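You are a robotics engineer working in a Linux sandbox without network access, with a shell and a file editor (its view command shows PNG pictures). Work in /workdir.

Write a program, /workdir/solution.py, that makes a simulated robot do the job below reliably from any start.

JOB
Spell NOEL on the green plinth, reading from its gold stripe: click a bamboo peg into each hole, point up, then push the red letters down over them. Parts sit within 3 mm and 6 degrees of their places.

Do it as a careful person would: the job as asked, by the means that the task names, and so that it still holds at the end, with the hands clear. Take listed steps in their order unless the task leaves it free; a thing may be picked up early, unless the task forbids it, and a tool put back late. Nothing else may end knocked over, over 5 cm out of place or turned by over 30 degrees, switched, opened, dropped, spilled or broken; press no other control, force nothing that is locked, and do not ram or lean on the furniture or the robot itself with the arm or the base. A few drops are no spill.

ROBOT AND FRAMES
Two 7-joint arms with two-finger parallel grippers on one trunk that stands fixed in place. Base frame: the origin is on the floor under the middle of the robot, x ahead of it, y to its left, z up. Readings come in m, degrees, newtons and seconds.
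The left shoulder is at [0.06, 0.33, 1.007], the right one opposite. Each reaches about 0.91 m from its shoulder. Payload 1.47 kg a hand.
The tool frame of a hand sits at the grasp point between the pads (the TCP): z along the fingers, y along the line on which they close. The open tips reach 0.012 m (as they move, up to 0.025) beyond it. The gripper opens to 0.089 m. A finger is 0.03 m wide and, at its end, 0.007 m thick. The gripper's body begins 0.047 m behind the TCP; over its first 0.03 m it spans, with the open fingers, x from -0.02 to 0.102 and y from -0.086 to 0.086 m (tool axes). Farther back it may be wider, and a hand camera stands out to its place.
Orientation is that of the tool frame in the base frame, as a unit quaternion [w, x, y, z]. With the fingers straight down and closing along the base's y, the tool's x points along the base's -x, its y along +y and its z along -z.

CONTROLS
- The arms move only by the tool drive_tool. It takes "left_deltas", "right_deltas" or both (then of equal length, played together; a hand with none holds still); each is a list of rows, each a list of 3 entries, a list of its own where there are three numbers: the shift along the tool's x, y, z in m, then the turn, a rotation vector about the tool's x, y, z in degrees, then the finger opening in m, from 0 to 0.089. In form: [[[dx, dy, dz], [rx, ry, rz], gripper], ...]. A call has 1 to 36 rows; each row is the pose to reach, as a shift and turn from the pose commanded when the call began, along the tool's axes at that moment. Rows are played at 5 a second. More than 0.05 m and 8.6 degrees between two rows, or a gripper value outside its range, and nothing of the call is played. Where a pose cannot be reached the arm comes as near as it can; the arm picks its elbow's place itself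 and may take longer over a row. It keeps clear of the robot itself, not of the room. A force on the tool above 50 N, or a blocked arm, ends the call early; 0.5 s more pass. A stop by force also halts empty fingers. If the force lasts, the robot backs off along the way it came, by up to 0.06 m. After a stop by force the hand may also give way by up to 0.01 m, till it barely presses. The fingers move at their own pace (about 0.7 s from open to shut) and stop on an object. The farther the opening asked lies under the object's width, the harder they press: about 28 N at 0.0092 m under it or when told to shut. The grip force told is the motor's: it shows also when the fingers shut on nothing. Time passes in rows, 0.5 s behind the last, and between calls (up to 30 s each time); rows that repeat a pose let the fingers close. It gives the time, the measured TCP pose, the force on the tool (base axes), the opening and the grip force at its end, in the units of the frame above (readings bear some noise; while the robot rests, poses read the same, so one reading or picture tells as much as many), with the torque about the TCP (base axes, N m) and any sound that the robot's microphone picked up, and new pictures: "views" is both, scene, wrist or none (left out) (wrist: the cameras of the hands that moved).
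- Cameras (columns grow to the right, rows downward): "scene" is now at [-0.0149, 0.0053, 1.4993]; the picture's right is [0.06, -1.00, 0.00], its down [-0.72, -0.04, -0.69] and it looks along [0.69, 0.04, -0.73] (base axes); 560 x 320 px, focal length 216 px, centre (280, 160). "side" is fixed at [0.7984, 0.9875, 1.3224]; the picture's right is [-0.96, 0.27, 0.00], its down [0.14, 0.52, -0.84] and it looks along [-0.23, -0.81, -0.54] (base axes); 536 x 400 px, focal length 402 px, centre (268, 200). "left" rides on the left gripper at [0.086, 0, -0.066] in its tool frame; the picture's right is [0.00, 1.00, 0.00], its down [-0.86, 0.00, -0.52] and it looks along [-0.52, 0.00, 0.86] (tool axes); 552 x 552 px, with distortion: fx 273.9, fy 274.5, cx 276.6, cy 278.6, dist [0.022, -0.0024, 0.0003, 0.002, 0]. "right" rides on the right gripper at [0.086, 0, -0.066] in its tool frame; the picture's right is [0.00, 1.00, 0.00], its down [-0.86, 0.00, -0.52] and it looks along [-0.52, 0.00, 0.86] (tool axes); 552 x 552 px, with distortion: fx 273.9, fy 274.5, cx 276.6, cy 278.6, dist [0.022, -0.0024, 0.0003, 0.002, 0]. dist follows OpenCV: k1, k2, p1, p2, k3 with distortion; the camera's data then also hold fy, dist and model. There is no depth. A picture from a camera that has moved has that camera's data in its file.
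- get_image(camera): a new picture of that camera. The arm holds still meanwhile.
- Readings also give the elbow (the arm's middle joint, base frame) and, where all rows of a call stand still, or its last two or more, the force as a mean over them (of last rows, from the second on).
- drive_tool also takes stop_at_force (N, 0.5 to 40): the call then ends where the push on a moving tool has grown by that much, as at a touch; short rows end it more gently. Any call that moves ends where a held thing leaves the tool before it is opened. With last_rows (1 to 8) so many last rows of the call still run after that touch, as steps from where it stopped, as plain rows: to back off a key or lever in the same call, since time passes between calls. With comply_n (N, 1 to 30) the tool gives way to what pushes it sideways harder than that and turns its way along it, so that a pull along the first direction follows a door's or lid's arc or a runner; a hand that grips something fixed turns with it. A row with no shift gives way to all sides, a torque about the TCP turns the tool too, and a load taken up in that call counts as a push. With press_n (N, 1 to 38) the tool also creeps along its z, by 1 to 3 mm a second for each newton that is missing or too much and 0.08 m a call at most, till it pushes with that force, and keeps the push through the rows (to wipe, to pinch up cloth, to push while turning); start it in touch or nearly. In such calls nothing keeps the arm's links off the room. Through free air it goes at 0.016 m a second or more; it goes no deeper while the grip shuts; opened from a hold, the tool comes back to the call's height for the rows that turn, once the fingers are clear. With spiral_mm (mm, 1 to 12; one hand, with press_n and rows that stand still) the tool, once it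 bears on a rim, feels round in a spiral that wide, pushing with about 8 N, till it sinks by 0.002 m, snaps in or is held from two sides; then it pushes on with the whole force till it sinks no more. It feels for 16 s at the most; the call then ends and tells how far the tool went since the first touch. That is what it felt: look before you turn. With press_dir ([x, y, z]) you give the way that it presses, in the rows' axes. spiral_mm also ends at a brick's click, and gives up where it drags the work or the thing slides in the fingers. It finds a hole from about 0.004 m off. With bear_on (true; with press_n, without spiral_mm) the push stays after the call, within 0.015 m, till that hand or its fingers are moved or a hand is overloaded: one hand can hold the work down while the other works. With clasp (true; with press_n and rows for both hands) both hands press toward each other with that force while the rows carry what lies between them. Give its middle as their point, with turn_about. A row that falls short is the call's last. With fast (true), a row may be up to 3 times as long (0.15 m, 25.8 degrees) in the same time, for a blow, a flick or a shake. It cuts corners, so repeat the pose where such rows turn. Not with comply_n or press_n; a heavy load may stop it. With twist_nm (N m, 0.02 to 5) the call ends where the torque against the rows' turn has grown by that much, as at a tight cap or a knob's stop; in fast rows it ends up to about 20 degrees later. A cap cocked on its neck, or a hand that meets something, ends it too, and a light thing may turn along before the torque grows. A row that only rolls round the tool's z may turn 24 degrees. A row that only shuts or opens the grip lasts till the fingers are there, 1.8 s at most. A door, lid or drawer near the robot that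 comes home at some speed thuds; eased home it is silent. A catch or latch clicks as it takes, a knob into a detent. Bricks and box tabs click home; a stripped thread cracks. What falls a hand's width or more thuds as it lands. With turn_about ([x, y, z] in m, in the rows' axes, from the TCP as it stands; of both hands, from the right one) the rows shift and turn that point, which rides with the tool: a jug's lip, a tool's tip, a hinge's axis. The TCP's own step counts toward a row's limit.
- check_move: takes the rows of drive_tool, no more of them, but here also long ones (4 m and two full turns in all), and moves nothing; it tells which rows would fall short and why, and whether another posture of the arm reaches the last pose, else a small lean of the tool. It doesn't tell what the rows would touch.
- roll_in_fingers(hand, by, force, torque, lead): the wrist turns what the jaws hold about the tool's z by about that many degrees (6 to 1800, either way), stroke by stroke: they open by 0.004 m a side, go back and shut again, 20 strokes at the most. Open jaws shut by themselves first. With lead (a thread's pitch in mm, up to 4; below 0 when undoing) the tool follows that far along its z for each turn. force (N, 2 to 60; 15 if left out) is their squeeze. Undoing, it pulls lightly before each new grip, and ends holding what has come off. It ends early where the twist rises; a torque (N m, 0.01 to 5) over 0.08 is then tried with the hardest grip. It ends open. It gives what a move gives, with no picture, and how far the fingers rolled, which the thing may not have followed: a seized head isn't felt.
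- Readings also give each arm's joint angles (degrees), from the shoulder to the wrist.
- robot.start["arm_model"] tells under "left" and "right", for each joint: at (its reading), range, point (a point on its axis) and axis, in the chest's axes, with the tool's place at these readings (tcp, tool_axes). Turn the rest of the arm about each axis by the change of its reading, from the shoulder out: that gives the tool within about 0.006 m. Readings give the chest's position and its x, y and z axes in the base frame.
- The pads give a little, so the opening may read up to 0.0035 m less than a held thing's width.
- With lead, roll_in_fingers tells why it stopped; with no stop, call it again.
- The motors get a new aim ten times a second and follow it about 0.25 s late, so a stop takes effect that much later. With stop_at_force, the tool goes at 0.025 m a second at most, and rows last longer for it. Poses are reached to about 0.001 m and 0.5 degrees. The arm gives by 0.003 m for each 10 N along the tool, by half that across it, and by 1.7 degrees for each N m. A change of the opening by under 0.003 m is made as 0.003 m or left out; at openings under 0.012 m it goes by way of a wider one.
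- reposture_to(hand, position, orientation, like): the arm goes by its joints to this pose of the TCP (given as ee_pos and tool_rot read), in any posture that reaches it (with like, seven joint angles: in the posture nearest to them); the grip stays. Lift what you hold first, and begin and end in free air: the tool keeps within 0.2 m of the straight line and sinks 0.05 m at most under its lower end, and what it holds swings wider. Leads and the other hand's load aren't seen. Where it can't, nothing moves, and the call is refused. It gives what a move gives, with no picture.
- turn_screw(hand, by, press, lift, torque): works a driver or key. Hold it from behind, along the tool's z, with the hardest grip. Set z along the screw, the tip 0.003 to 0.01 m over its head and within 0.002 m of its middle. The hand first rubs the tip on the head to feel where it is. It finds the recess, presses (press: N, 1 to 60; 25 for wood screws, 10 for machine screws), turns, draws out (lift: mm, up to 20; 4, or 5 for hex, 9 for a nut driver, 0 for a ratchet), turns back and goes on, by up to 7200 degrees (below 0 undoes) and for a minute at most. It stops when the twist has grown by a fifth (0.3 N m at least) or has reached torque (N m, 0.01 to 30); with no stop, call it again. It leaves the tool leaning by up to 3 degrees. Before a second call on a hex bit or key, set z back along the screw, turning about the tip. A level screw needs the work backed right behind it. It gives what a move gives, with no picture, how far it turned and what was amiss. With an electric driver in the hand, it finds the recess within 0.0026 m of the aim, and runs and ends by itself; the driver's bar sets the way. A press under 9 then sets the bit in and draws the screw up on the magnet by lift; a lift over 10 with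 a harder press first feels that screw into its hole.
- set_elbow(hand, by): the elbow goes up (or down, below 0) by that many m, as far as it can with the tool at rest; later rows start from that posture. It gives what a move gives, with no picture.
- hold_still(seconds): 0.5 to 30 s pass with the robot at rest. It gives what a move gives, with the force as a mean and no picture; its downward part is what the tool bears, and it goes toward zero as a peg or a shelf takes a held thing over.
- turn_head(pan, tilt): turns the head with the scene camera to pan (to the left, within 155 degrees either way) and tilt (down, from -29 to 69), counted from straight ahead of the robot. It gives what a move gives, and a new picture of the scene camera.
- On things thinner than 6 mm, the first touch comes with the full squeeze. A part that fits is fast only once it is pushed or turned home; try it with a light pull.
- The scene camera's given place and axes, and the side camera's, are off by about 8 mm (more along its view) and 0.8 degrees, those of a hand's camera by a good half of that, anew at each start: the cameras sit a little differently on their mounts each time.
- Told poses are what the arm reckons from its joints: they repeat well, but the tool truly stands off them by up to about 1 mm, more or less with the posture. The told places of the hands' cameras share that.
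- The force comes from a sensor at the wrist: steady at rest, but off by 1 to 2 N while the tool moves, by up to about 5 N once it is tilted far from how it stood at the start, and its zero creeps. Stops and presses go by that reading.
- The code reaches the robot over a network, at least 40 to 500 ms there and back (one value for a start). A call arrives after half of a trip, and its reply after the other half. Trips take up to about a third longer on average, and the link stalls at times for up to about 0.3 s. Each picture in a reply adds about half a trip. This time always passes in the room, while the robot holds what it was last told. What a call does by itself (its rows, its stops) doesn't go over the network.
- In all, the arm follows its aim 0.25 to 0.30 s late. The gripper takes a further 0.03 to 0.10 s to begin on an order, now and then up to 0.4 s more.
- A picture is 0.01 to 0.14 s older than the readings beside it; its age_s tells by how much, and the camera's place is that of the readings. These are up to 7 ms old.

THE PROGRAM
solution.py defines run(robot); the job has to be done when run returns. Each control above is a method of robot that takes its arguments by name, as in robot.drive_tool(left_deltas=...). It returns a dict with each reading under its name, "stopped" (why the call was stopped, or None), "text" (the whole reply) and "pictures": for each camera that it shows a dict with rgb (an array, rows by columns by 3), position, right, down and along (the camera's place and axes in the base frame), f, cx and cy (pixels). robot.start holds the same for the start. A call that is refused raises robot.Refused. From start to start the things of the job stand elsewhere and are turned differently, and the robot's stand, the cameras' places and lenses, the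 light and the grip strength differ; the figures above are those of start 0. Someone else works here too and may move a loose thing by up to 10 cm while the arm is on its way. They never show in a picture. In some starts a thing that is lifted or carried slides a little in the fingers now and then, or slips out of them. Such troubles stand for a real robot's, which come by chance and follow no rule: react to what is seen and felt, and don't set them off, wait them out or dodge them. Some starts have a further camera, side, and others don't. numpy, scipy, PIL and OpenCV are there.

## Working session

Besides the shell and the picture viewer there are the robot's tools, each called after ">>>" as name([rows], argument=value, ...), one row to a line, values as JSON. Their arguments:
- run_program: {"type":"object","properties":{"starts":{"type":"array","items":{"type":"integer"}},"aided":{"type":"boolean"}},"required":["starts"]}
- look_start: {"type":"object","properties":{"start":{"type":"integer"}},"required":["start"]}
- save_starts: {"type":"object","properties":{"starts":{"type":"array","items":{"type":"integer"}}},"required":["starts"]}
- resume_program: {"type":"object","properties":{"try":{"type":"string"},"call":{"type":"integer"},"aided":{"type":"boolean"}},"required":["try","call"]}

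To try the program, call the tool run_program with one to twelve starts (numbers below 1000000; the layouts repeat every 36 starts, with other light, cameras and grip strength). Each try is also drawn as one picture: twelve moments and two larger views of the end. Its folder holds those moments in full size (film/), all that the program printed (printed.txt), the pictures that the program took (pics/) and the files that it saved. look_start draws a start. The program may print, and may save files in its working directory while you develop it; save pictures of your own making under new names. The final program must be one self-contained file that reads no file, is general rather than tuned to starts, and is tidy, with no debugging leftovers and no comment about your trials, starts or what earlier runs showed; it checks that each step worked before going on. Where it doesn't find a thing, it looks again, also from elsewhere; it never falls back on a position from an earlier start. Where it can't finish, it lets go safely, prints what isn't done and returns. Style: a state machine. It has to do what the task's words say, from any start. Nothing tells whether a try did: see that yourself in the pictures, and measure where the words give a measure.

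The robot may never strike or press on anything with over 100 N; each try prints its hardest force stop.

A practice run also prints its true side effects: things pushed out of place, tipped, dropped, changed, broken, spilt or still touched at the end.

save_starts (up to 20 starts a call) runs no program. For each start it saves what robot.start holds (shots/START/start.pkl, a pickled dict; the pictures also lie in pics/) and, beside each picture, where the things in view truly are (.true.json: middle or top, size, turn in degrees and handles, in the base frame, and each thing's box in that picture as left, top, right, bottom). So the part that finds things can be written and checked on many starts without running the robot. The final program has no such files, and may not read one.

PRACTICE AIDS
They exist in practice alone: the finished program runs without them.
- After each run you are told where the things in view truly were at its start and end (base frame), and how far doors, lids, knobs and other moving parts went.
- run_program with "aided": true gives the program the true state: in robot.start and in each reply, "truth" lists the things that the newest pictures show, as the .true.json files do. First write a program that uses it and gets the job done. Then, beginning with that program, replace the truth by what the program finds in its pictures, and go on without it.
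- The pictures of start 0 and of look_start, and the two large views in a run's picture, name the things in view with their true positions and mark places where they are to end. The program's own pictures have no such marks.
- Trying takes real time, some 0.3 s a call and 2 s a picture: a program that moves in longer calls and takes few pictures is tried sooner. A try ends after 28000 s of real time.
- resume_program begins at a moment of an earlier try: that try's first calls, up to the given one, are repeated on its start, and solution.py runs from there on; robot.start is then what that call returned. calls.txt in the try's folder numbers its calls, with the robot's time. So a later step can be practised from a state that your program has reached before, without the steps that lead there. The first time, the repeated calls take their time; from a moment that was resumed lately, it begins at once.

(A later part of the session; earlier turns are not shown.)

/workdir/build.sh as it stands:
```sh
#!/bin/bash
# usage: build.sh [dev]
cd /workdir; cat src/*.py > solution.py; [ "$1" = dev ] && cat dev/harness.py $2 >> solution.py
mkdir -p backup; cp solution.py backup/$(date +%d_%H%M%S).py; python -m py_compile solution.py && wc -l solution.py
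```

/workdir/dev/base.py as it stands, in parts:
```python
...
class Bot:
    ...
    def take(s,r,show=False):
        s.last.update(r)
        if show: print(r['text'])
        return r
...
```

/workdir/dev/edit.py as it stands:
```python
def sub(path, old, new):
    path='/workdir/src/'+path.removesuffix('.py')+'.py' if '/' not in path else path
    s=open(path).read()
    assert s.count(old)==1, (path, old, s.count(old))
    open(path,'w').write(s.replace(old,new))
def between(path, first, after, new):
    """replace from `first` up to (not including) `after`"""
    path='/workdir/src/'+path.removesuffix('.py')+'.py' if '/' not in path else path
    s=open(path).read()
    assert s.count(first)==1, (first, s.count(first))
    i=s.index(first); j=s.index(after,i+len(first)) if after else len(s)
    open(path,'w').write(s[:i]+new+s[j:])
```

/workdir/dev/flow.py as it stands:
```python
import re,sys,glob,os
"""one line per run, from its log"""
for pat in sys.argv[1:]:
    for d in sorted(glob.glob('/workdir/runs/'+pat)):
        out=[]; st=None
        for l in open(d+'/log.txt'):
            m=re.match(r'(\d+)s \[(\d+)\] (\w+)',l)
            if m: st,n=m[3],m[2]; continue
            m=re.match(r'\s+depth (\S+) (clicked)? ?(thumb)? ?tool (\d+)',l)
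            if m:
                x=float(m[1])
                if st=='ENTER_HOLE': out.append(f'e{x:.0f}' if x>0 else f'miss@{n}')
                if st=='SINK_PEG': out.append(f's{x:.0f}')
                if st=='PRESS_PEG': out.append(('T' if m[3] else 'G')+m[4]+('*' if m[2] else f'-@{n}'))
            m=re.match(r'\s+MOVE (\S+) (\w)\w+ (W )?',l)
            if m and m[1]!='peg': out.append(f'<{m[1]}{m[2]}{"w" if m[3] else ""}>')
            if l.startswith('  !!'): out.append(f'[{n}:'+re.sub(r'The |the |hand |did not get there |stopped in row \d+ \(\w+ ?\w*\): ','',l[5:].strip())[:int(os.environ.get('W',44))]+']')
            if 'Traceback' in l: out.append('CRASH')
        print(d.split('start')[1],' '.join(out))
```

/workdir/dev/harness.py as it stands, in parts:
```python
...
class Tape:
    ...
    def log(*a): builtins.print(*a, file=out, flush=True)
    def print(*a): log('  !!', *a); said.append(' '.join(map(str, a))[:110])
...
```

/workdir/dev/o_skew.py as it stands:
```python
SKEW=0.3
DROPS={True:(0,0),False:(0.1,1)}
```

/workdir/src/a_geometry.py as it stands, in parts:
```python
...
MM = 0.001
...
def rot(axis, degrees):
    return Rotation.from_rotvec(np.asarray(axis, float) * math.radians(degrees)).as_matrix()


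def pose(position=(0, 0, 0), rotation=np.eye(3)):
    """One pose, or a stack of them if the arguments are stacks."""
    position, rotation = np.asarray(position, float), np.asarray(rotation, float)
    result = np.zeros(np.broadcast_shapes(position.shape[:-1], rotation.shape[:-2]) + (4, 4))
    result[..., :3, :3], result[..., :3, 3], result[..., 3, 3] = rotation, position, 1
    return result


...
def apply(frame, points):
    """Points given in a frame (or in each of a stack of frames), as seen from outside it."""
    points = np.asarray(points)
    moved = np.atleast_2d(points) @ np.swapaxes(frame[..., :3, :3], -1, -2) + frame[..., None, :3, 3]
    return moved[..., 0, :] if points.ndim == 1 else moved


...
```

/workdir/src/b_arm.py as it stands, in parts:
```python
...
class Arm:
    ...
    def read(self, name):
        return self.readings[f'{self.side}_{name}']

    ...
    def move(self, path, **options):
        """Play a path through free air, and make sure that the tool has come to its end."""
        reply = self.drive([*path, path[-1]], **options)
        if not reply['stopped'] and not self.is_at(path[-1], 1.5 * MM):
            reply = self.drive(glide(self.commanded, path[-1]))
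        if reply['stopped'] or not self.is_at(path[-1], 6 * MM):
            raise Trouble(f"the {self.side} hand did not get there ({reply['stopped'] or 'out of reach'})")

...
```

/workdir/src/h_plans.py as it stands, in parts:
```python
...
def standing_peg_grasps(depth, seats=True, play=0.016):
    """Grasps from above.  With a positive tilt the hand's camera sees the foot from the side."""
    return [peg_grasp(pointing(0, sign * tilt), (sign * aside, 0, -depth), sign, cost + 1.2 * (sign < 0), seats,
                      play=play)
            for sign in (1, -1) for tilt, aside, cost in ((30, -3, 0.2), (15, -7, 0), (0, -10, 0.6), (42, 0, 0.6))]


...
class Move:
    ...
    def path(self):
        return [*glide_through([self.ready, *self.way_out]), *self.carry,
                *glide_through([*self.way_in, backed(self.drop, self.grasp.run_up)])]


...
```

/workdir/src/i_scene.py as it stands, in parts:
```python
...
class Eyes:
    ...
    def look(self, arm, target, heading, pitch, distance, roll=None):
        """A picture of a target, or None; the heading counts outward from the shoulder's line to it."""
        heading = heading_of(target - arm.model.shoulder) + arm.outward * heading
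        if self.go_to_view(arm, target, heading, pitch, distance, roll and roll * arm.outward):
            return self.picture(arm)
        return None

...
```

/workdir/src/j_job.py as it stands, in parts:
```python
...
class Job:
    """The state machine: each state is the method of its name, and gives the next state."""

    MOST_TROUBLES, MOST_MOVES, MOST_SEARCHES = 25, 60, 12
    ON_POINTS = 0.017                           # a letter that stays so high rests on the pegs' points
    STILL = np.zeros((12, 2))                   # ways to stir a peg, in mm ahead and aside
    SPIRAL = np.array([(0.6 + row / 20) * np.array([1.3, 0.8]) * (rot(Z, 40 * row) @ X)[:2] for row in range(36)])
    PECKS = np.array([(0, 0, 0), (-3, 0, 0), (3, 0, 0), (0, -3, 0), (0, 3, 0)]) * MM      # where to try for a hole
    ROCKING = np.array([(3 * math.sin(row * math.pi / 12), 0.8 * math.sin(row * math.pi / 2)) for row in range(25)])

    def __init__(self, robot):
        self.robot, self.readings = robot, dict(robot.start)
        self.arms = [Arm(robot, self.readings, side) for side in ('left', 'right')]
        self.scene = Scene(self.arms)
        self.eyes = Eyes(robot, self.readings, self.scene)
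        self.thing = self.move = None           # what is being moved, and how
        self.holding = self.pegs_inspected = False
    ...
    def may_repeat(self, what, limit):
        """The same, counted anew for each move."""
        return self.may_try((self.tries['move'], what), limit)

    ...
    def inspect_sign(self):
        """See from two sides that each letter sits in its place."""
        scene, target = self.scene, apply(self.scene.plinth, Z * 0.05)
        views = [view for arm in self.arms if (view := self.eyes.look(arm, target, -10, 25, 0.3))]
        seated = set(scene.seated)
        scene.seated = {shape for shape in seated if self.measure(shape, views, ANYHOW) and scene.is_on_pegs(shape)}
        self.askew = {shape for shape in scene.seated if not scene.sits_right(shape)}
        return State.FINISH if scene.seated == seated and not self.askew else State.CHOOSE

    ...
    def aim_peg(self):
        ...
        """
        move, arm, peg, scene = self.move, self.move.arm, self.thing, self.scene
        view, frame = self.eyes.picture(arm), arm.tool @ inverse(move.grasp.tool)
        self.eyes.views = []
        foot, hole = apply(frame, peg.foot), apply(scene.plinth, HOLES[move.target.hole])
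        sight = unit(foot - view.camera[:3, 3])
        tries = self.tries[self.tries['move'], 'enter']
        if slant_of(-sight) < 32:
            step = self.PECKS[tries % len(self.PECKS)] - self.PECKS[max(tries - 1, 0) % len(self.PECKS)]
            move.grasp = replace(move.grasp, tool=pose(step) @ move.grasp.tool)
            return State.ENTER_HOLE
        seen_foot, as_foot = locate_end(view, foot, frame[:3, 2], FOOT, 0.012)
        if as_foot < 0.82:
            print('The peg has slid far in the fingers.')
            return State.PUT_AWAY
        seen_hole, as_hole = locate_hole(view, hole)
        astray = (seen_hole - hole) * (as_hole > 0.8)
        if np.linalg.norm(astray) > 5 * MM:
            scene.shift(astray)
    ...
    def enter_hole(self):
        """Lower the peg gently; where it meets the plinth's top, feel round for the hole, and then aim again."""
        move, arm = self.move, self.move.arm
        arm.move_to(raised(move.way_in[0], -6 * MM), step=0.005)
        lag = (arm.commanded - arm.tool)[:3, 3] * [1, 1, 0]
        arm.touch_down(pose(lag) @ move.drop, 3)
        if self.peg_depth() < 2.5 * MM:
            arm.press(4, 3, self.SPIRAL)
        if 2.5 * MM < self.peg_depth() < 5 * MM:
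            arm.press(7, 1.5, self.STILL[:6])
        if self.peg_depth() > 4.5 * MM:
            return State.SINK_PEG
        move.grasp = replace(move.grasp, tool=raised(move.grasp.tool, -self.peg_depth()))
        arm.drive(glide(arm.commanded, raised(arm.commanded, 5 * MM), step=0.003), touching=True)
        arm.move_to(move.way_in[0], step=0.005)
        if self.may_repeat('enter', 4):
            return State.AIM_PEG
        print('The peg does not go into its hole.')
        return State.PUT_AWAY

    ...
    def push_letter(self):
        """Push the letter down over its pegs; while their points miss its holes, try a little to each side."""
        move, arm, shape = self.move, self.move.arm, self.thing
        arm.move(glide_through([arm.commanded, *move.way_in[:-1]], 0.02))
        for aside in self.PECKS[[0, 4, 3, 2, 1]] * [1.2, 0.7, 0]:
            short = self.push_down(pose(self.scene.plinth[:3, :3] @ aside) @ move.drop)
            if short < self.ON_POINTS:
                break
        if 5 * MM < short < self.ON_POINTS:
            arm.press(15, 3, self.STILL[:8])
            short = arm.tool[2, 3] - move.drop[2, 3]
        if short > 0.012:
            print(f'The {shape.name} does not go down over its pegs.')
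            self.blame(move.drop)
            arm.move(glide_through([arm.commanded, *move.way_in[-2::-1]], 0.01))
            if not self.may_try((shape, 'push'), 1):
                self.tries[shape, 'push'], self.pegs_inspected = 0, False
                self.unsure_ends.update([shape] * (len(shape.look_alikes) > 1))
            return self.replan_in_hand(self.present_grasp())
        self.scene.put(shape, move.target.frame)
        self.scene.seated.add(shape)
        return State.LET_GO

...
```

```bash
cd /workdir/dev && cat > p.py <<'E'
from edit import *
sub('j_job','''    PECKS = np.array([(0, 0, 0), (-3, 0, 0), (3, 0, 0), (0, -3, 0), (0, 3, 0)]) * MM      # where to try for a hole
''','''    PEG_TRIES = np.array([0 * X, *(rot(Z, angle) @ X * 2.8 * MM for angle in (0, 180, 60, 240, 120, 300))])
    LETTER_TRIES = np.array([(0, 0, 0), (0, 2, 0), (0, -2, 0), (3.5, 0, 0), (-3.5, 0, 0)]) * MM
''')
sub('j_job','''        for aside in self.PECKS[[0, 4, 3, 2, 1]] * [1.2, 0.7, 0]:''','''        for aside in self.LETTER_TRIES:''')
sub('j_job','''            step = self.PECKS[tries % len(self.PECKS)] - self.PECKS[max(tries - 1, 0) % len(self.PECKS)]
            move.grasp = replace(move.grasp, tool=pose(step) @ move.grasp.tool)
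''','''            last, now = self.PEG_TRIES.take([max(tries - 1, 0), tries], axis=0, mode='wrap')
            move.grasp = replace(move.grasp, tool=pose(now - last) @ move.grasp.tool)
''')
sub('j_job',"self.may_repeat('enter', 4)","self.may_repeat('enter', len(self.PEG_TRIES) - 1)")
sub('h_plans','cost + 1.2 * (sign < 0)','cost + 1.8 * (sign < 0)')
sub('j_job','''        """See from two sides that each letter sits in its place."""
        scene, target = self.scene, apply(self.scene.plinth, Z * 0.05)
        views = [view for arm in self.arms if (view := self.eyes.look(arm, target, -10, 25, 0.3))]
''','''        """See from two sides and from above that each letter sits in its place."""
        scene, target = self.scene, apply(self.scene.plinth, Z * 0.05)
        looks = [(self.arms[0], target, 0, 75, 0.28), *((arm, target, -10, 25, 0.3) for arm in self.arms)]
        views = [view for look in looks if (view := self.eyes.look(*look))]
''')
E
python3 p.py && printf 'SKEW=0.15\nDROPS={True:(0,0),False:(0.45,2)}\n' > o_skew.py && cd .. && ./build.sh dev dev/o_skew.py
```

```text
2567 solution.py
```

>>> run_program(starts=[2,3,7,9,11,14,15,16,17,18,20,23], aided=true)

```text
start 2: the program ran to its end; ended at 643 s after 392 calls; force stops 0; side effects: none; picture: runs/031_start2/film.png
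truly, at the start (base frame, m): tall letter n middle [0.488, -0.346, 0.807], turned 132.0 degrees; tall letter o middle [0.561, 0.326, 0.807], turned 79.0 degrees; tall letter e middle [0.625, -0.249, 0.807], turned -139.0 degrees; tall letter l middle [0.552, 0.243, 0.807], turned 174.0 degrees; bamboo peg middle [0.475, 0.1, 0.771], turned -90.0 degrees; bamboo peg middle [0.475, 0.06, 0.771], turned -90.0 degrees; bamboo peg middle [0.475, 0.02, 0.771], turned -90.0 degrees; bamboo peg middle [0.475, -0.02, 0.771], turned -90.0 degrees; bamboo peg middle [0.475, -0.06, 0.771], turned -90.0 degrees; bamboo peg middle [0.475, -0.1, 0.771], turned -90.0 degrees; bamboo peg middle [0.475, -0.14, 0.771], turned -90.0 degrees; sign plinth middle [0.595, -0.02, 0.764], turned -90.0 degrees; sign kit board middle [0.535, -0.02, 0.752], turned -90.0 degrees; foam letter b middle [0.783, -0.044, 0.761], turned 171.0 degrees; number one template middle [0.803, 0.166, 0.74], turned -90.0 degrees; set square middle [0.786, 0.091, 0.741], turned -178.0 degrees
truly, at the end (base frame, m): tall letter n middle [0.595, 0.102, 0.831], turned -90.0 degrees; tall letter o middle [0.595, 0.02, 0.831], turned 90.0 degrees; tall letter e middle [0.595, -0.062, 0.831], turned -90.0 degrees; tall letter l middle [0.595, -0.144, 0.831], turned -90.0 degrees; bamboo peg middle [0.595, 0.127, 0.776], turned -88.0 degrees; bamboo peg middle [0.595, 0.077, 0.776], turned -90.0 degrees; bamboo peg middle [0.595, 0.02, 0.776], turned -90.0 degrees; bamboo peg middle [0.595, -0.042, 0.776], turned -90.0 degrees; bamboo peg middle [0.595, -0.074, 0.776], turned -90.0 degrees; bamboo peg middle [0.595, -0.122, 0.776], turned -92.0 degrees; bamboo peg middle [0.595, -0.163, 0.776], turned -92.0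 degrees
truly, parts that move: second pink pin box lid turns from 0 (shut) to 95 (open) degrees: -0 at the start, -0 to -0 on the way, -0 at the end
t=643 calls=392 CARRY: forced drop | CARRY: forced drop | The E has slid in the fingers. | NOEL stands on its pegs.

start 3: the program ran to its end; ended at 670 s after 401 calls; force stops 0; side effects: none; picture: runs/031_start3/film.png
truly, at the start (base frame, m): tall letter n middle [0.54, -0.29, 0.807], turned -107.0 degrees; tall letter o middle [0.686, 0.391, 0.807], turned -52.0 degrees; tall letter e middle [0.647, -0.29, 0.807], turned -50.0 degrees; tall letter l middle [0.586, 0.301, 0.807], turned -95.0 degrees; bamboo peg middle [0.525, 0.15, 0.771], turned -90.0 degrees; bamboo peg middle [0.525, 0.11, 0.771], turned -90.0 degrees; bamboo peg middle [0.525, 0.07, 0.771], turned -90.0 degrees; bamboo peg middle [0.525, 0.03, 0.771], turned -90.0 degrees; bamboo peg middle [0.525, -0.01, 0.771], turned -90.0 degrees; bamboo peg middle [0.525, -0.05, 0.771], turned -90.0 degrees; bamboo peg middle [0.525, -0.09, 0.771], turned -90.0 degrees; sign kit board middle [0.585, 0.03, 0.752], turned -90.0 degrees; sign plinth middle [0.645, 0.03, 0.764], turned -90.0 degrees
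truly, at the end (base frame, m): tall letter n middle [0.645, 0.152, 0.831], turned -90.0 degrees; tall letter o middle [0.645, 0.071, 0.831], turned -90.0 degrees; tall letter e middle [0.645, -0.012, 0.831], turned -90.0 degrees; tall letter l middle [0.645, -0.094, 0.831], turned -90.0 degrees; bamboo peg middle [0.645, 0.177, 0.776], turned -89.0 degrees; bamboo peg middle [0.645, 0.127, 0.776], turned -87.0 degrees; bamboo peg middle [0.645, 0.07, 0.777], turned -89.0 degrees; bamboo peg middle [0.645, 0.008, 0.776], turned -89.0 degrees; bamboo peg middle [0.645, -0.024, 0.776], turned -89.0 degrees; bamboo peg middle [0.645, -0.072, 0.777], turned -89.0 degrees; bamboo peg middle [0.645, -0.113, 0.776], turned -91.0 degrees
truly, parts that move: second pink pin box lid turns from 0 (shut) to 95 (open) degrees: -0 at the start, -0 to -0 on the way, -0 at the end
t=670 calls=401 CARRY: forced drop | CARRY: forced drop | NOEL stands on its pegs.

start 7: the program ran to its end; ended at 687 s after 397 calls; force stops 0; side effects: none; picture: runs/031_start7/film.png
truly, at the start (base frame, m): tall letter n middle [0.47, 0.16, 0.807], turned 82.0 degrees; tall letter o middle [0.682, 0.457, 0.807], turned 72.0 degrees; tall letter e middle [0.665, -0.047, 0.807], turned -166.0 degrees; tall letter l middle [0.53, 0.472, 0.807], turned -19.0 degrees; bamboo peg middle [0.525, 0.3, 0.771], turned -90.0 degrees; bamboo peg middle [0.525, 0.26, 0.771], turned -90.0 degrees; bamboo peg middle [0.525, 0.22, 0.771], turned -90.0 degrees; bamboo peg middle [0.525, 0.18, 0.771], turned -90.0 degrees; bamboo peg middle [0.525, 0.14, 0.771], turned -90.0 degrees; bamboo peg middle [0.525, 0.1, 0.771], turned -90.0 degrees; bamboo peg middle [0.525,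 0.06, 0.771], turned -90.0 degrees; sign kit board middle [0.585, 0.18, 0.752], turned -90.0 degrees; sign plinth middle [0.645, 0.18, 0.764], turned -90.0 degrees
truly, at the end (base frame, m): tall letter n middle [0.644, 0.302, 0.831], turned -90.0 degrees; tall letter o middle [0.644, 0.22, 0.831], turned 89.0 degrees; tall letter e middle [0.644, 0.138, 0.831], turned -90.0 degrees; tall letter l middle [0.644, 0.056, 0.831], turned -90.0 degrees; bamboo peg middle [0.644, 0.327, 0.777], turned -90.0 degrees; bamboo peg middle [0.644, 0.277, 0.777], turned -89.0 degrees; bamboo peg middle [0.644, 0.22, 0.776], turned -88.0 degrees; bamboo peg middle [0.644, 0.158, 0.777], turned -88.0 degrees; bamboo peg middle [0.644, 0.126, 0.776], turned -43.0 degrees; bamboo peg middle [0.644, 0.078, 0.776], turned -73.0 degrees; bamboo peg middle [0.644, 0.037, 0.776], turned -89.0 degrees
t=686 calls=397 CARRY: forced drop | CARRY: forced drop | NOEL stands on its pegs.

start 9: the program ran to its end; ended at 653 s after 391 calls; force stops 0; side effects: none; picture: runs/031_start9/film.png
truly, at the start (base frame, m): tall letter n middle [0.544, -0.202, 0.807], turned -53.0 degrees; tall letter o middle [0.74, 0.248, 0.807], turned -19.0 degrees; tall letter e middle [0.656, -0.231, 0.807], turned 171.0 degrees; tall letter l middle [0.56, 0.288, 0.807], turned 171.0 degrees; bamboo peg middle [0.575, 0.15, 0.771], turned -90.0 degrees; bamboo peg middle [0.575, 0.11, 0.771], turned -90.0 degrees; bamboo peg middle [0.575, 0.07, 0.771], turned -90.0 degrees; bamboo peg middle [0.575, 0.03, 0.771], turned -90.0 degrees; bamboo peg middle [0.575, -0.01, 0.771], turned -90.0 degrees; bamboo peg middle [0.575, -0.05, 0.771], turned -90.0 degrees; bamboo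 peg middle [0.575, -0.09, 0.771], turned -90.0 degrees; sign kit board middle [0.635, 0.03, 0.752], turned -90.0 degrees; sign plinth middle [0.695, 0.03, 0.764], turned -90.0 degrees; foam number three middle [0.908, -0.255, 0.762], turned 114.0 degrees; round template middle [0.904, -0.238, 0.74], turned -90.0 degrees
truly, at the end (base frame, m): tall letter n middle [0.695, 0.152, 0.831], turned -90.0 degrees; tall letter o middle [0.695, 0.071, 0.831], turned -90.0 degrees; tall letter e middle [0.695, -0.011, 0.831], turned -90.0 degrees; tall letter l middle [0.695, -0.094, 0.831], turned -90.0 degrees; bamboo peg middle [0.695, 0.178, 0.777], turned -88.0 degrees; bamboo peg middle [0.695, 0.128, 0.777], turned -89.0 degrees; bamboo peg middle [0.695, 0.071, 0.777], turned -90.0 degrees; bamboo peg middle [0.695, 0.009, 0.776], turned -89.0 degrees; bamboo peg middle [0.695, -0.023, 0.776], turned -89.0 degrees; bamboo peg middle [0.695, -0.071, 0.777], turned -74.0 degrees; bamboo peg middle [0.695, -0.112, 0.776], turned -90.0 degrees
truly, parts that move: second pink pin box lid turns from 0 (shut) to 95 (open) degrees: -0 at the start, -0 to -0 on the way, -0 at the end
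t=653 calls=391 CARRY: forced drop | The L has slid in the fingers. | NOEL stands on its pegs.

start 11: the program ran to its end; ended at 785 s after 407 calls; force stops 0; side effects: none; picture: runs/031_start11/film.png
truly, at the start (base frame, m): tall letter n middle [0.742, -0.212, 0.807], turned 134.0 degrees; tall letter o middle [0.536, 0.031, 0.807], turned 89.0 degrees; tall letter e middle [0.616, -0.224, 0.807], turned 147.0 degrees; tall letter l middle [0.727, 0.371, 0.807], turned 141.0 degrees; bamboo peg middle [0.575, 0.2, 0.771], turned -90.0 degrees; bamboo peg middle [0.575, 0.16, 0.771], turned -90.0 degrees; bamboo peg middle [0.575, 0.12, 0.771], turned -90.0 degrees; bamboo peg middle [0.575, 0.08, 0.771], turned -90.0 degrees; bamboo peg middle [0.575, 0.04, 0.771], turned -90.0 degrees; bamboo peg middle [0.575, 0.0, 0.771], turned -90.0 degrees; bamboo peg middle [0.575, -0.04, 0.771], turned -90.0 degrees; sign kit board middle [0.635, 0.08, 0.752], turned -90.0 degrees; sign plinth middle [0.695, 0.08, 0.764], turned -90.0 degrees
truly, at the end (base frame, m): tall letter n middle [0.705, -0.199, 0.807], turned 120.0 degrees; tall letter o middle [0.571, 0.317, 0.807], turned 120.0 degrees; tall letter e middle [0.616, -0.224, 0.807], turned 147.0 degrees; tall letter l middle [0.727, 0.371, 0.807], turned 141.0 degrees; bamboo peg middle [0.695, 0.229, 0.776], turned -90.0 degrees; bamboo peg middle [0.695, 0.179, 0.776], turned -88.0 degrees; bamboo peg middle [0.695, 0.122, 0.776], turned -89.0 degrees; bamboo peg middle [0.695, 0.06, 0.776], turned -88.0 degrees; bamboo peg middle [0.695, 0.028, 0.776], turned -12.0 degrees; bamboo peg middle [0.651, 0.009, 0.756], turned 152.0 degrees; bamboo peg middle [0.694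, -0.061, 0.776], turned -166.0 degrees
t=785 calls=407 CARRY: the right hand did not get there (stopped in row 14 (right hand): the held thing left the tool; the com | The O has slid in the fingers. | CARRY: the left hand did not get there (stopped in row 15 (left hand): the held thing left the tool; the comma | CARRY: forced drop | The N has slid in the fingers. | The N has slid in the fingers. | Not done: no peg is clicked into hole 6; the N is not on its pegs; the O is not on its pegs; the E is not on i

start 14: the program ran to its end; ended at 802 s after 394 calls; force stops 0; side effects: none; picture: runs/031_start14/film.png
truly, at the start (base frame, m): tall letter n middle [0.546, -0.24, 0.807], turned 149.0 degrees; tall letter o middle [0.459, 0.292, 0.807], turned -11.0 degrees; tall letter e middle [0.527, -0.316, 0.807], turned -146.0 degrees; tall letter l middle [0.566, 0.222, 0.807], turned 117.0 degrees; bamboo peg middle [0.475, 0.1, 0.771], turned -90.0 degrees; bamboo peg middle [0.475, 0.06, 0.771], turned -90.0 degrees; bamboo peg middle [0.475, 0.02, 0.771], turned -90.0 degrees; bamboo peg middle [0.475, -0.02, 0.771], turned -90.0 degrees; bamboo peg middle [0.475, -0.06, 0.771], turned -90.0 degrees; bamboo peg middle [0.475, -0.1, 0.771], turned -90.0 degrees; bamboo peg middle [0.475, -0.14, 0.771], turned -90.0 degrees; sign kit board middle [0.535, -0.02, 0.752], turned -90.0 degrees; sign plinth middle [0.595, -0.02, 0.764], turned -90.0 degrees; letter x template middle [0.729, 0.343, 0.741], turned -90.0 degrees
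truly, at the end (base frame, m): tall letter n middle [0.594, 0.104, 0.831], turned -90.0 degrees; tall letter o middle [0.594, 0.021, 0.831], turned 90.0 degrees; tall letter e middle [0.594, -0.061, 0.831], turned -90.0 degrees; tall letter l middle [0.594, -0.142, 0.831], turned -90.0 degrees; bamboo peg middle [0.594, 0.128, 0.776], turned -74.0 degrees; bamboo peg middle [0.594, 0.078, 0.776], turned -89.0 degrees; bamboo peg middle [0.594, 0.021, 0.776], turned -89.0 degrees; bamboo peg middle [0.594, -0.041, 0.777], turned -90.0 degrees; bamboo peg middle [0.594, -0.073, 0.777], turned -89.0 degrees; bamboo peg middle [0.594, -0.121, 0.776], turned -90.0 degrees; bamboo peg middle [0.594, -0.162, 0.776], turned -92.0 degrees
truly, parts that move: second pink pin box lid turns from 0 (shut) to 95 (open) degrees: -0 at the start, -0 to -0 on the way, -0 at the end
t=802 calls=394 The O has slid in the fingers. | The O has slid in the fingers. | CARRY: forced drop | CARRY: forced drop | NOEL stands on its pegs.

start 15: the program ran to its end; ended at 768 s after 419 calls; force stops 0; side effects: none; picture: runs/031_start15/film.png
truly, at the start (base frame, m): tall letter n middle [0.577, -0.249, 0.807], turned 43.0 degrees; tall letter o middle [0.554, 0.368, 0.807], turned 127.0 degrees; tall letter e middle [0.68, -0.236, 0.807], turned -152.0 degrees; tall letter l middle [0.637, 0.269, 0.807], turned 39.0 degrees; bamboo peg middle [0.575, 0.15, 0.771], turned -90.0 degrees; bamboo peg middle [0.575, 0.11, 0.771], turned -90.0 degrees; bamboo peg middle [0.575, 0.07, 0.771], turned -90.0 degrees; bamboo peg middle [0.575, 0.03, 0.771], turned -90.0 degrees; bamboo peg middle [0.575, -0.01, 0.771], turned -90.0 degrees; bamboo peg middle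 [0.575, -0.05, 0.771], turned -90.0 degrees; bamboo peg middle [0.575, -0.09, 0.771], turned -90.0 degrees; sign kit board middle [0.635, 0.03, 0.752], turned -90.0 degrees; sign plinth middle [0.695, 0.03, 0.764], turned -90.0 degrees; letter x template middle [0.829, 0.393, 0.741], turned -90.0 degrees; letter y template middle [0.864, 0.35, 0.74], turned -90.0 degrees; number one template middle [0.902, 0.216, 0.74], turned -90.0 degrees
truly, at the end (base frame, m): tall letter n middle [0.696, 0.153, 0.831], turned -90.0 degrees; tall letter o middle [0.696, 0.07, 0.831], turned 90.0 degrees; tall letter e middle [0.695, -0.012, 0.831], turned -90.0 degrees; tall letter l middle [0.695, -0.094, 0.831], turned -90.0 degrees; bamboo peg middle [0.696, 0.178, 0.776], turned -87.0 degrees; bamboo peg middle [0.696, 0.128, 0.776], turned -89.0 degrees; bamboo peg middle [0.695, 0.07, 0.776], turned -90.0 degrees; bamboo peg middle [0.695, 0.008, 0.777], turned -114.0 degrees; bamboo peg middle [0.695, -0.023, 0.777], turned -88.0 degrees; bamboo peg middle [0.695, -0.071, 0.776], turned -76.0 degrees; bamboo peg middle [0.695, -0.112, 0.776], turned -91.0 degrees
truly, parts that move: second pink pin box lid turns from 0 (shut) to 95 (open) degrees: -0 at the start, -0 to -0 on the way, -0 at the end
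t=768 calls=419 CARRY: forced drop | CARRY: forced drop | NOEL stands on its pegs.

start 16: the program ran to its end; ended at 623 s after 358 calls; force stops 0; side effects: none; picture: runs/031_start16/film.png
truly, at the start (base frame, m): tall letter n middle [0.551, -0.051, 0.807], turned 95.0 degrees; tall letter o middle [0.573, 0.408, 0.807], turned -164.0 degrees; tall letter e middle [0.538, -0.164, 0.807], turned -5.0 degrees; tall letter l middle [0.53, 0.5, 0.807], turned -50.0 degrees; bamboo peg middle [0.525, 0.3, 0.771], turned -90.0 degrees; bamboo peg middle [0.525, 0.26, 0.771], turned -90.0 degrees; bamboo peg middle [0.525, 0.22, 0.771], turned -90.0 degrees; bamboo peg middle [0.525, 0.18, 0.771], turned -90.0 degrees; bamboo peg middle [0.525, 0.14, 0.771], turned -90.0 degrees; bamboo peg middle [0.525, 0.1, 0.771], turned -90.0 degrees; bamboo peg middle [0.525, 0.06, 0.771], turned -90.0 degrees; sign kit board middle [0.585, 0.18, 0.752], turned -90.0 degrees; sign plinth middle [0.645, 0.18, 0.764], turned -90.0 degrees
truly, at the end (base frame, m): tall letter n middle [0.646, 0.302, 0.831], turned -90.0 degrees; tall letter o middle [0.646, 0.22, 0.831], turned -90.0 degrees; tall letter e middle [0.645, 0.138, 0.831], turned -90.0 degrees; tall letter l middle [0.645, 0.056, 0.831], turned -90.0 degrees; bamboo peg middle [0.646, 0.327, 0.776], turned -105.0 degrees; bamboo peg middle [0.646, 0.277, 0.776], turned -103.0 degrees; bamboo peg middle [0.646, 0.22, 0.776], turned -90.0 degrees; bamboo peg middle [0.645, 0.158, 0.776], turned -89.0 degrees; bamboo peg middle [0.645, 0.126, 0.776], turned -89.0 degrees; bamboo peg middle [0.645, 0.078, 0.776], turned -89.0 degrees; bamboo peg middle [0.645, 0.037, 0.776],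 turned -88.0 degrees
t=623 calls=358 CARRY: forced drop | NOEL stands on its pegs.

start 17: the program ran to its end; ended at 590 s after 328 calls; force stops 0; side effects: none; picture: runs/031_start17/film.png
truly, at the start (base frame, m): tall letter n middle [0.554, -0.312, 0.807], turned 85.0 degrees; tall letter o middle [0.498, 0.28, 0.807], turned -172.0 degrees; tall letter e middle [0.697, -0.256, 0.807], turned -33.0 degrees; tall letter l middle [0.527, 0.383, 0.807], turned -110.0 degrees; bamboo peg middle [0.525, 0.15, 0.771], turned -90.0 degrees; bamboo peg middle [0.525, 0.11, 0.771], turned -90.0 degrees; bamboo peg middle [0.525, 0.07, 0.771], turned -90.0 degrees; bamboo peg middle [0.525, 0.03, 0.771], turned -90.0 degrees; bamboo peg middle [0.525, -0.01, 0.771], turned -90.0 degrees; bamboo peg middle [0.525, -0.05, 0.771], turned -90.0 degrees; bamboo peg middle [0.525, -0.09, 0.771], turned -90.0 degrees; sign kit board middle [0.585, 0.03, 0.752], turned -90.0 degrees; sign plinth middle [0.645, 0.03, 0.764], turned -90.0 degrees
truly, at the end (base frame, m): tall letter n middle [0.644, 0.154, 0.831], turned -90.0 degrees; tall letter o middle [0.645, 0.072, 0.831], turned 102.0 degrees; tall letter e middle [0.644, -0.011, 0.831], turned -90.0 degrees; tall letter l middle [0.58, 0.077, 0.787], turned -58.0 degrees; bamboo peg middle [0.644, 0.179, 0.777], turned -88.0 degrees; bamboo peg middle [0.644, 0.129, 0.777], turned -87.0 degrees; bamboo peg middle [0.644, 0.072, 0.776], turned -87.0 degrees; bamboo peg middle [0.644, 0.01, 0.776], turned -92.0 degrees; bamboo peg middle [0.645, -0.022, 0.776], turned -88.0 degrees; bamboo peg middle [0.644, -0.07, 0.776], turned -86.0 degrees; bamboo peg middle [0.645, -0.111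, 0.776], turned -92.0 degrees
truly, parts that move: second pink pin box lid turns from 0 (shut) to 95 (open) degrees: -0 at the start, -0 to -0 on the way, -0 at the end
t=590 calls=328 CARRY: forced drop | Not done: the L is not on its pegs.

start 18: the program ran to its end; ended at 723 s after 407 calls; force stops 0; side effects: none; picture: runs/031_start18/film.png
truly, at the start (base frame, m): tall letter n middle [0.533, 0.055, 0.807], turned 86.0 degrees; tall letter o middle [0.498, 0.362, 0.807], turned -63.0 degrees; tall letter e middle [0.542, -0.182, 0.807], turned -20.0 degrees; tall letter l middle [0.588, 0.543, 0.807], turned -15.0 degrees; bamboo peg middle [0.475, 0.3, 0.771], turned -90.0 degrees; bamboo peg middle [0.475, 0.26, 0.771], turned -90.0 degrees; bamboo peg middle [0.475, 0.22, 0.771], turned -90.0 degrees; bamboo peg middle [0.475, 0.18, 0.771], turned -90.0 degrees; bamboo peg middle [0.475, 0.14, 0.771], turned -90.0 degrees; bamboo peg middle [0.475, 0.1, 0.771], turned -90.0 degrees; bamboo peg middle [0.475, 0.06, 0.771], turned -90.0 degrees; sign kit board middle [0.535, 0.18, 0.752], turned -90.0 degrees; sign plinth middle [0.595, 0.18, 0.764], turned -90.0 degrees; foam number three middle [0.808, -0.105, 0.762], turned 114.0 degrees; round template middle [0.804, -0.088, 0.74], turned -90.0 degrees
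truly, at the end (base frame, m): tall letter n middle [0.596, 0.302, 0.831], turned -90.0 degrees; tall letter o middle [0.595, 0.22, 0.831], turned -90.0 degrees; tall letter e middle [0.595, 0.137, 0.831], turned -90.0 degrees; tall letter l middle [0.596, 0.056, 0.831], turned -90.0 degrees; bamboo peg middle [0.595, 0.327, 0.776], turned -60.0 degrees; bamboo peg middle [0.595, 0.277, 0.776], turned -89.0 degrees; bamboo peg middle [0.595, 0.22, 0.777], turned -88.0 degrees; bamboo peg middle [0.595, 0.158, 0.777], turned -90.0 degrees; bamboo peg middle [0.595, 0.126, 0.777], turned -88.0 degrees; bamboo peg middle [0.596, 0.078, 0.777], turned -148.0 degrees; bamboo peg middle [0.596, 0.037, 0.777], turned -95.0 degrees
t=723 calls=407 The peg has slid far in the fingers. | CARRY: forced drop | CARRY: forced drop | NOEL stands on its pegs.

start 20: the program ran to its end; ended at 944 s after 468 calls; force stops 0; side effects: sign n on the floor; picture: runs/031_start20/film.png
truly, at the start (base frame, m): tall letter n middle [0.544, -0.188, 0.807], turned 10.0 degrees; tall letter o middle [0.488, 0.295, 0.807], turned -32.0 degrees; tall letter e middle [0.469, -0.268, 0.807], turned 98.0 degrees; tall letter l middle [0.633, 0.27, 0.807], turned 152.0 degrees; bamboo peg middle [0.475, 0.15, 0.771], turned -90.0 degrees; bamboo peg middle [0.475, 0.11, 0.771], turned -90.0 degrees; bamboo peg middle [0.475, 0.07, 0.771], turned -90.0 degrees; bamboo peg middle [0.475, 0.03, 0.771], turned -90.0 degrees; bamboo peg middle [0.475, -0.01, 0.771], turned -90.0 degrees; bamboo peg middle [0.475, -0.05, 0.771], turned -90.0 degrees; bamboo peg middle [0.475, -0.09, 0.771], turned -90.0 degrees; sign kit board middle [0.535, 0.03, 0.752], turned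 -90.0 degrees; sign plinth middle [0.595, 0.03, 0.764], turned -90.0 degrees; foam letter b middle [0.783, 0.006, 0.761], turned 171.0 degrees; number one template middle [0.802, 0.216, 0.74], turned -90.0 degrees
truly, at the end (base frame, m): tall letter n middle [0.323, 0.096, 0.018], turned 82.0 degrees; tall letter o middle [0.595, 0.071, 0.831], turned -90.0 degrees; tall letter e middle [0.595, -0.011, 0.831], turned -90.0 degrees; tall letter l middle [0.594, -0.092, 0.831], turned -90.0 degrees; bamboo peg middle [0.595, 0.178, 0.776], turned -87.0 degrees; bamboo peg middle [0.594, 0.128, 0.776], turned -90.0 degrees; bamboo peg middle [0.594, 0.071, 0.776], turned -88.0 degrees; bamboo peg middle [0.594, 0.009, 0.777], turned -89.0 degrees; bamboo peg middle [0.594, -0.023, 0.776], turned -89.0 degrees; bamboo peg middle [0.594, -0.071, 0.776], turned -89.0 degrees; bamboo peg middle [0.594, -0.112, 0.776], turned -90.0 degrees
truly, parts that move: second pink pin box lid turns from 0 (shut) to 95 (open) degrees: -0 at the start, -0 to -0 on the way, -0 at the end; first pink pin box lid turns from 0 (shut) to 95 (open) degrees: -0 at the start, -0 to -0 on the way, -0 at the end
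t=944 calls=468 CARRY: forced drop | CARRY: forced drop | The N cannot be found. | Not done: the N is not on its pegs.

start 23: the program ran to its end; ended at 747 s after 409 calls; force stops 0; side effects: none; picture: runs/031_start23/film.png
truly, at the start (base frame, m): tall letter n middle [0.471, -0.3, 0.807], turned -105.0 degrees; tall letter o middle [0.572, 0.142, 0.807], turned 78.0 degrees; tall letter e middle [0.663, -0.279, 0.807], turned 112.0 degrees; tall letter l middle [0.67, 0.242, 0.807], turned 54.0 degrees; bamboo peg middle [0.525, 0.1, 0.771], turned -90.0 degrees; bamboo peg middle [0.525, 0.06, 0.771], turned -90.0 degrees; bamboo peg middle [0.525, 0.02, 0.771], turned -90.0 degrees; bamboo peg middle [0.525, -0.02, 0.771], turned -90.0 degrees; bamboo peg middle [0.525, -0.06, 0.771], turned -90.0 degrees; bamboo peg middle [0.525, -0.1, 0.771], turned -90.0 degrees; bamboo peg middle [0.525, -0.14, 0.771], turned -90.0 degrees; sign kit board middle [0.585, -0.02, 0.752], turned -90.0 degrees; sign plinth middle [0.645, -0.02, 0.764], turned -90.0 degrees
truly, at the end (base frame, m): tall letter n middle [0.644, 0.102, 0.831], turned -90.0 degrees; tall letter o middle [0.644, 0.02, 0.831], turned 90.0 degrees; tall letter e middle [0.644, -0.062, 0.831], turned -89.0 degrees; tall letter l middle [0.644, -0.144, 0.831], turned -90.0 degrees; bamboo peg middle [0.644, 0.127, 0.776], turned -16.0 degrees; bamboo peg middle [0.644, 0.077, 0.776], turned -90.0 degrees; bamboo peg middle [0.644, 0.02, 0.777], turned -92.0 degrees; bamboo peg middle [0.644, -0.042, 0.776], turned -90.0 degrees; bamboo peg middle [0.644, -0.074, 0.776], turned -89.0 degrees; bamboo peg middle [0.644, -0.122, 0.776], turned -90.0 degrees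; bamboo peg middle [0.644, -0.163, 0.776], turned -118.0 degrees
truly, parts that move: second pink pin box lid turns from 0 (shut) to 95 (open) degrees: -0 at the start, -0 to -0 on the way, -0 at the end
t=747 calls=409 CARRY: forced drop | CARRY: forced drop | NOEL stands on its pegs.
```

```bash
cd /workdir; W=34 python3 dev/flow.py '031_*' | sed -E 's/e[0-9]+ s[0-9]+ T[0-9]+\* //g; s/\[[0-9]+:CARRY: forced drop\] //g' | cut -c1-420; grep -E "loose|MOVE [NOEL]" runs/031_start11/log.txt | cut -c1-150; grep -A8 "FORCED DROP L" runs/031_start17/log.txt | cut -c1-120 | head -3; grep -E "^    L " runs/031_start17/log.txt | tail -2;  grep -B6 "FORCED DROP N" runs/031_start20/log.txt | grep -E "MOVE|FORCED"| cut -c1-150; grep -h "measure O" runs/031_start*/log.txt | grep -c .; for s in 2 3 7 9 14 15 16 18 23; do awk '/INSPECT_SIGN/{f=1} f' runs/031_start$s/log.txt | grep -E "^    O " | head -1; done
```

```text
11 [171:CARRY: right (held thing left tool] <Orw> <Olw> [330:O has slid in fingers.] <Olw> <Nl> [347:CARRY: left (held thing left tool;] <Nl> [364:FORCED DROP N 8 91] <Nr> [388:N has slid in fingers.] <Nr> [393:N has slid in fingers.] <Nr> [404:Not done: no peg is clicked into h]
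14 miss@41 miss@50 <Er> <Ol> [281:O has slid in fingers.] <Ol> [285:O has slid in fingers.] <Ol> <Nl> [305:FORCED DROP N 63 66] <Nl> [329:FORCED DROP N 4 7] <Nl> [353:SKEW N] <Ll> [392:NOEL stands on its pegs.]
15 <Ol> <Er> <Ll> [294:FORCED DROP L 15 49] <Nrw> [315:FORCED DROP N 5 14] <Nrw> <Nl> <Llw> <Lr> [395:SKEW L] [417:NOEL stands on its pegs.]
16 <Ll> [255:SKEW L] <Ol> [271:FORCED DROP O 12 29] <Ol> <Nl> <El> [355:NOEL stands on its pegs.]
17 <Er> <Ol> [274:SKEW O] <Ll> [287:FORCED DROP L 44 52] <Nr> [324:Not done: L is not on its pegs.]
18 [217:peg has slid far in fingers.] <Ol> <Nl> <Ll> <El> [331:FORCED DROP E 24 37] <El> [353:FORCED DROP E 16 23] <Er> [405:NOEL stands on its pegs.]
2 <Er> [244:FORCED DROP E 18 31] <Ol> <Nr> [285:FORCED DROP N 42 65] <Nr> [307:SKEW N] <Ll> <Elw> [347:E has slid in fingers.] <Elw> <Er> [390:NOEL stands on its pegs.]
20 <Ol> [245:FORCED DROP O 30 34] <Ol> <Er> <Nr> [303:FORCED DROP N 44 75] [436:N cannot be found.] <Ll> [465:Not done: N is not on its pegs.]
23 <Or> [259:FORCED DROP O 4 23] <Ol> [284:SKEW O] <Er> <Nr> [316:FORCED DROP N 39 47] <Nl> <Ll> <Ol> [407:NOEL stands on its pegs.]
3 <Er> <Ol> [269:SKEW O] <Nr> [288:FORCED DROP N 7 51] <Nl> [308:FORCED DROP N 47 51] <Nl> <Ll> <Ol> [399:NOEL stands on its pegs.]
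7 <Ol> [262:FORCED DROP O 5 31] <Ol> <Nl> [300:FORCED DROP N 18 28] <El> <Ll> <Nl> [395:NOEL stands on its pegs.]
9 <Ol> <Nl> [277:FORCED DROP N 9 43] <Nl> <Er> [326:SKEW E] <Llw> [345:L has slid in fingers.] <Llw> <Lr> [388:NOEL stands on its pegs.]
    loose [90.3, -53.7, -20.0] heading -119 err [-0.4, -2.5, 0.5] tilt 90/90 yaw 152.0
    MOVE O right W 0/141 > 0/130 from [49.2, -158.8, 31.1] to [235.0, -125.0, 31.0] lean 0 rows 5
    MOVE O left W 15/15 > 15/1 from [234.1, -123.9, 31.0] to [-235.0, -125.0, 31.0] lean 0 rows 12
    MOVE O left W 14/1 > 64/89 from [-235.0, -119.9, 33.2] to [-235.0, -125.0, 31.0] lean 0 rows 9
    MOVE N left 44/-15 > 45/-63 from [292.2, 47.2, 31.1] to [-325.0, -80.0, 31.0] lean 0 rows 24
    MOVE N left 30/-12 > 30/-52 from [282.6, 38.7, 30.8] to [-325.0, -80.0, 31.0] lean 0 rows 24
    MOVE N right 0/-61 > 0/-67 from [258.8, 16.1, 30.8] to [325.0, 10.0, 31.0] lean 0 rows 2
    MOVE N right 0/-67 > 2/-70 from [324.8, 9.9, 37.4] to [280.0, 10.0, 31.0] lean 0 rows 3
    MOVE N right 2/-71 > 0/-71 from [279.5, 9.7, 50.2] to [280.0, 10.0, 31.0] lean 0 rows 1
  !! FORCED DROP L 44 52
  !! CARRY: forced drop
528s [296] RECOVER
    L [-352.7, -116.9, 31.1] err [0.8, -0.1, 0.3] yaw -110/-110.0 tilt 0/0
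    L [-47.7, -64.2, 11.5] err [1.3, 1.0, 0.8] yaw 173/-60.0 tilt 90/90
    MOVE N right 14/-6 > 15/-129 from [217.5, -50.8, 31.1] to [-123.0, -0.0, 55.0] lean 0 rows 24
  !! FORCED DROP N 44 75
44
    O [-40.2, 0.5, 55.1] err [0.2, 0.7, 0.1] yaw 89/90.0 tilt 1/0
    O [-40.1, 2.3, 54.3] err [1.4, 0.4, 1.0] yaw 101/-79.0 tilt 0/0
    O [-41.4, -0.4, 55.4] err [0.5, 1.8, 0.8] yaw 88/89.0 tilt 0/0
    O [-40.7, 0.6, 54.2] err [1.0, -0.2, -0.2] yaw -90/-90.0 tilt 0/0
    O [-40.2, 1.6, 53.2] err [2.2, -0.7, -0.3] yaw 90/90.0 tilt 1/0
    O [-40.6, 1.5, 54.9] err [0.5, 1.4, -0.5] yaw 89/90.0 tilt 1/0
    O [-40.9, 0.1, 56.0] err [-0.5, 0.5, 0.9] yaw 89/-90.0 tilt 1/0
    O [-39.7, -0.3, 55.5] err [-0.5, -1.1, 0.2] yaw 89/-90.0 tilt 1/0
    O [-40.5, -1.5, 54.8] err [-1.4, 0.2, -0.4] yaw 79/80.0 tilt 1/0
```

```bash
cd /workdir && cat > dev/t63.py <<'E'
import re,sys,glob,os
for pat in sys.argv[1:]:
    for d in sorted(glob.glob('/workdir/runs/'+pat)):
        if not os.path.exists(d+'/log.txt'): continue
        L=open(d+'/log.txt').read().split('\n'); mv=None; out=[]; k=0
        for i,l in enumerate(L):
            m=re.match(r'\s+MOVE (\S+) (\w+).*rows (\d+)',l)
            if m: mv=m; k+=1
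            if re.search(r"held thing left|has left the fingers",l) and l.startswith('  !!'):
                where=next((x for x in L[i:i+120] if re.match(r'\s+(loose|%s) \['%mv[1],x)),'')
                out.append(f"{mv[1]}#{k} row {(re.search(r'row (\d+)',l) or [0,'?'])[1]}/{mv[3]} -> {re.sub(r'err.*?] ','',where.strip())}")
        if out: print(d.split('/')[-1],' | '.join(out))
E
python3 dev/t63.py '0[23]*'; ls -d runs/0[23]* | wc -l
```

```text
020_start2 peg#1 row 5/7 -> loose [-111.9, 13.9, 4.0] heading 24 tilt 90/90 yaw -65.0
022_start9 peg#1 row 8/4 -> 
023_start2 peg#10 row 8/4 -> loose [342.3, -78.5, 14.0] heading -164 tilt 0/0 | peg#16 row 7/4 -> loose [342.3, -78.5, 14.0] heading -164 tilt 0/0
025_start16 peg#15 row 8/4 -> loose [132.5, -46.3, 14.1] heading 156 tilt 0/0
026_start11 peg#10 row 7/20 -> loose [39.0, -109.6, 25.9] heading 110 tilt 0/0
026_start5 peg#4 row 4/3 -> loose [-154.7, 180.6, -32.3] heading 104 tilt 90/90 yaw -167.0
029_start13 N#20 row 6/4 -> N [427.7, 29.9, -21.2] yaw -179/180.0 tilt 91/90
029_start34 peg#1 row 7/4 -> loose [-139.3, -34.4, -11.6] heading 10 tilt 76/73 yaw -84.0 | peg#2 row 13/20 -> loose [29.7, -60.1, -19.9] heading -10 tilt 90/90 yaw -99.0
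030_start6 peg#3 row 8/4 -> loose [-91.0, -66.1, 14.4] heading -160 tilt 0/0
031_start11 peg#11 row 14/15 -> loose [90.3, -53.7, -20.0] heading -119 tilt 90/90 yaw 152.0 | N#17 row 15/24 -> N [282.6, 38.7, 30.8] yaw 133/133.0 tilt 0/0
103
```

```bash
cd /workdir && cat dev/t57.py dev/t8.py | head -80
```

```text
from t8 import *
def case(s,k,point,head,moved={},late=True):
    sc=make(s); sc.pegs=[Peg(sc.in_hole(i),.776,i) for i in range(7) if i!=k]
    for n,(p,yaw) in moved.items(): sc.put([l for l in LETTERS if l.name==n][0],pose(p,rot(Z,yaw)))
    ax=rot(Z,head)@X; p=Peg(peg_at(apply(sc.plinth,np.array(point)*MM)-ax*.019,ax)); sc.pegs.append(p)
    planners=[]; P0=Planner.plan
    def plan(self): planners.append(self); return P0(self)
    Planner.plan=plan
    t0=time.time(); c,m=sc.plan_peg(p,[k]); Planner.plan=P0
    print(s,'FAIL' if not m else '%.1f %s'%(c,desc(m)),'%.1fs'%(time.time()-t0))
    pl=planners[0]; ok=np.isfinite(pl.costs[:,0]); print(' source grasps',ok.sum(1),'rehearsed',len(pl.rehearsed),sum(v is not None for v in pl.rehearsed.values()))
    for i in np.flatnonzero(ok.any(0)): g=pl.grasps[i]; print('   ',i,'tilt %.0f'%slant_of(-g.tool[:3,2]),'span',g.span,g.opening,pl.costs[:,0,i].round(1))
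    return sc,pl
if __name__=='__main__':
    case(31,1,(-92.4,-79.2,-20.4),-179,{'O':((.571,.406,.807),-30)})
    case(31,1,(-92.4,-79.2,-20.0),-179,{'O':((.571,.406,.807),-30)})
    case(3,3,(57.9,37.9,3.7),-47)
    case(3,3,(57.9,37.9,4),-47)
from lib import *
def make(s):
    rd=dict(start(s)); arms=[Arm(None,rd,h) for h in('left','right')]; sc=Scene(arms); sc.set_plinth(true_plinth(s)); th,_=truth(s)
    sc.clutter=Relief(0).plus([apply(sc.plinth,CL)])
    for k in LETTERS:
        t=th['tall letter '+k.name.lower()]; z=t['centre'][2]
        rest=np.eye(3) if z>.8 else (rot(Y,90*FL) if z>.77 else rot(X,90*FL))
        sc.put(k,pose(t['centre'],rot(Z,t['yaw'])@rest))
    sc.pegs=[Peg(sc.plinth@pose(h+Z*.026),.764) for h in RACK_HOLES]
    return sc
CL=np.load('dev/cl.npy'); FL=1
def desc(m): 
    f=lambda T:'%d/%d'%(slant_of(-T[:3,2]),m.arm.model.roll(T))
    return f"{m.arm.side[0]}{'' if m.grasp.seats else 'W'}:{f(m.pick)}>{f(m.drop)}"
def do(sc,m):
    m.arm.commanded=m.path[-1]; m.arm.readings[m.arm.side+'_joint angles']=np.degrees(m.trail[-1]).tolist()
if __name__=='__main__':
  FL=int(sys.argv[2]) if len(sys.argv)>2 else 1
  for s in eval(sys.argv[1]):
    sc=make(s); out=[]; t0=time.time()
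    if FL==1:
      for i,p in enumerate(sc.pegs):
        c,m=sc.plan_peg(p,[i])
        if m: p.frame,p.hole,p.rim=m.target.frame,i,.776; do(sc,m); out.append(f"{c:.1f}{desc(m) if c>3 else m.arm.side[0]}")
        else: out.append('FAIL')
      print(s,'pegs %.1fs'%(time.time()-t0),*out,end=' | ')
    for i,p in enumerate(sc.pegs): p.frame,p.rim=sc.plinth@pose(HOLES[i]+Z*.02),.776
    out=[]; t0=time.time()
    for n in range(12):
        todo=[k for k in LETTERS if k not in sc.seated]
        if not todo: break
        pl=[(*sc.plan_letter(k,False),k) for k in todo]; c,m,k=min(pl,key=lambda p:p[0])
        if c>=4: pl=[(*sc.plan_letter(k,True),k) for k in todo]; c,m,k=min(pl,key=lambda p:p[0])
        if not m: out.append('FAIL '+''.join(k.name for k in todo)); break
        do(sc,m); out.append(f"{k.name}{c:.1f}"+(desc(m) if c>4 else '')+(f"^{slant_of(m.target.frame[:3,2]):.0f}" if m.target.home else '*'))
        if m.target.home: sc.seated.add(k); sc.put(k,sc.seats(k)[0])
        else: sc.put(k,m.target.frame)
    print(s,'%.1fs'%(time.time()-t0),*out,flush=True)
```

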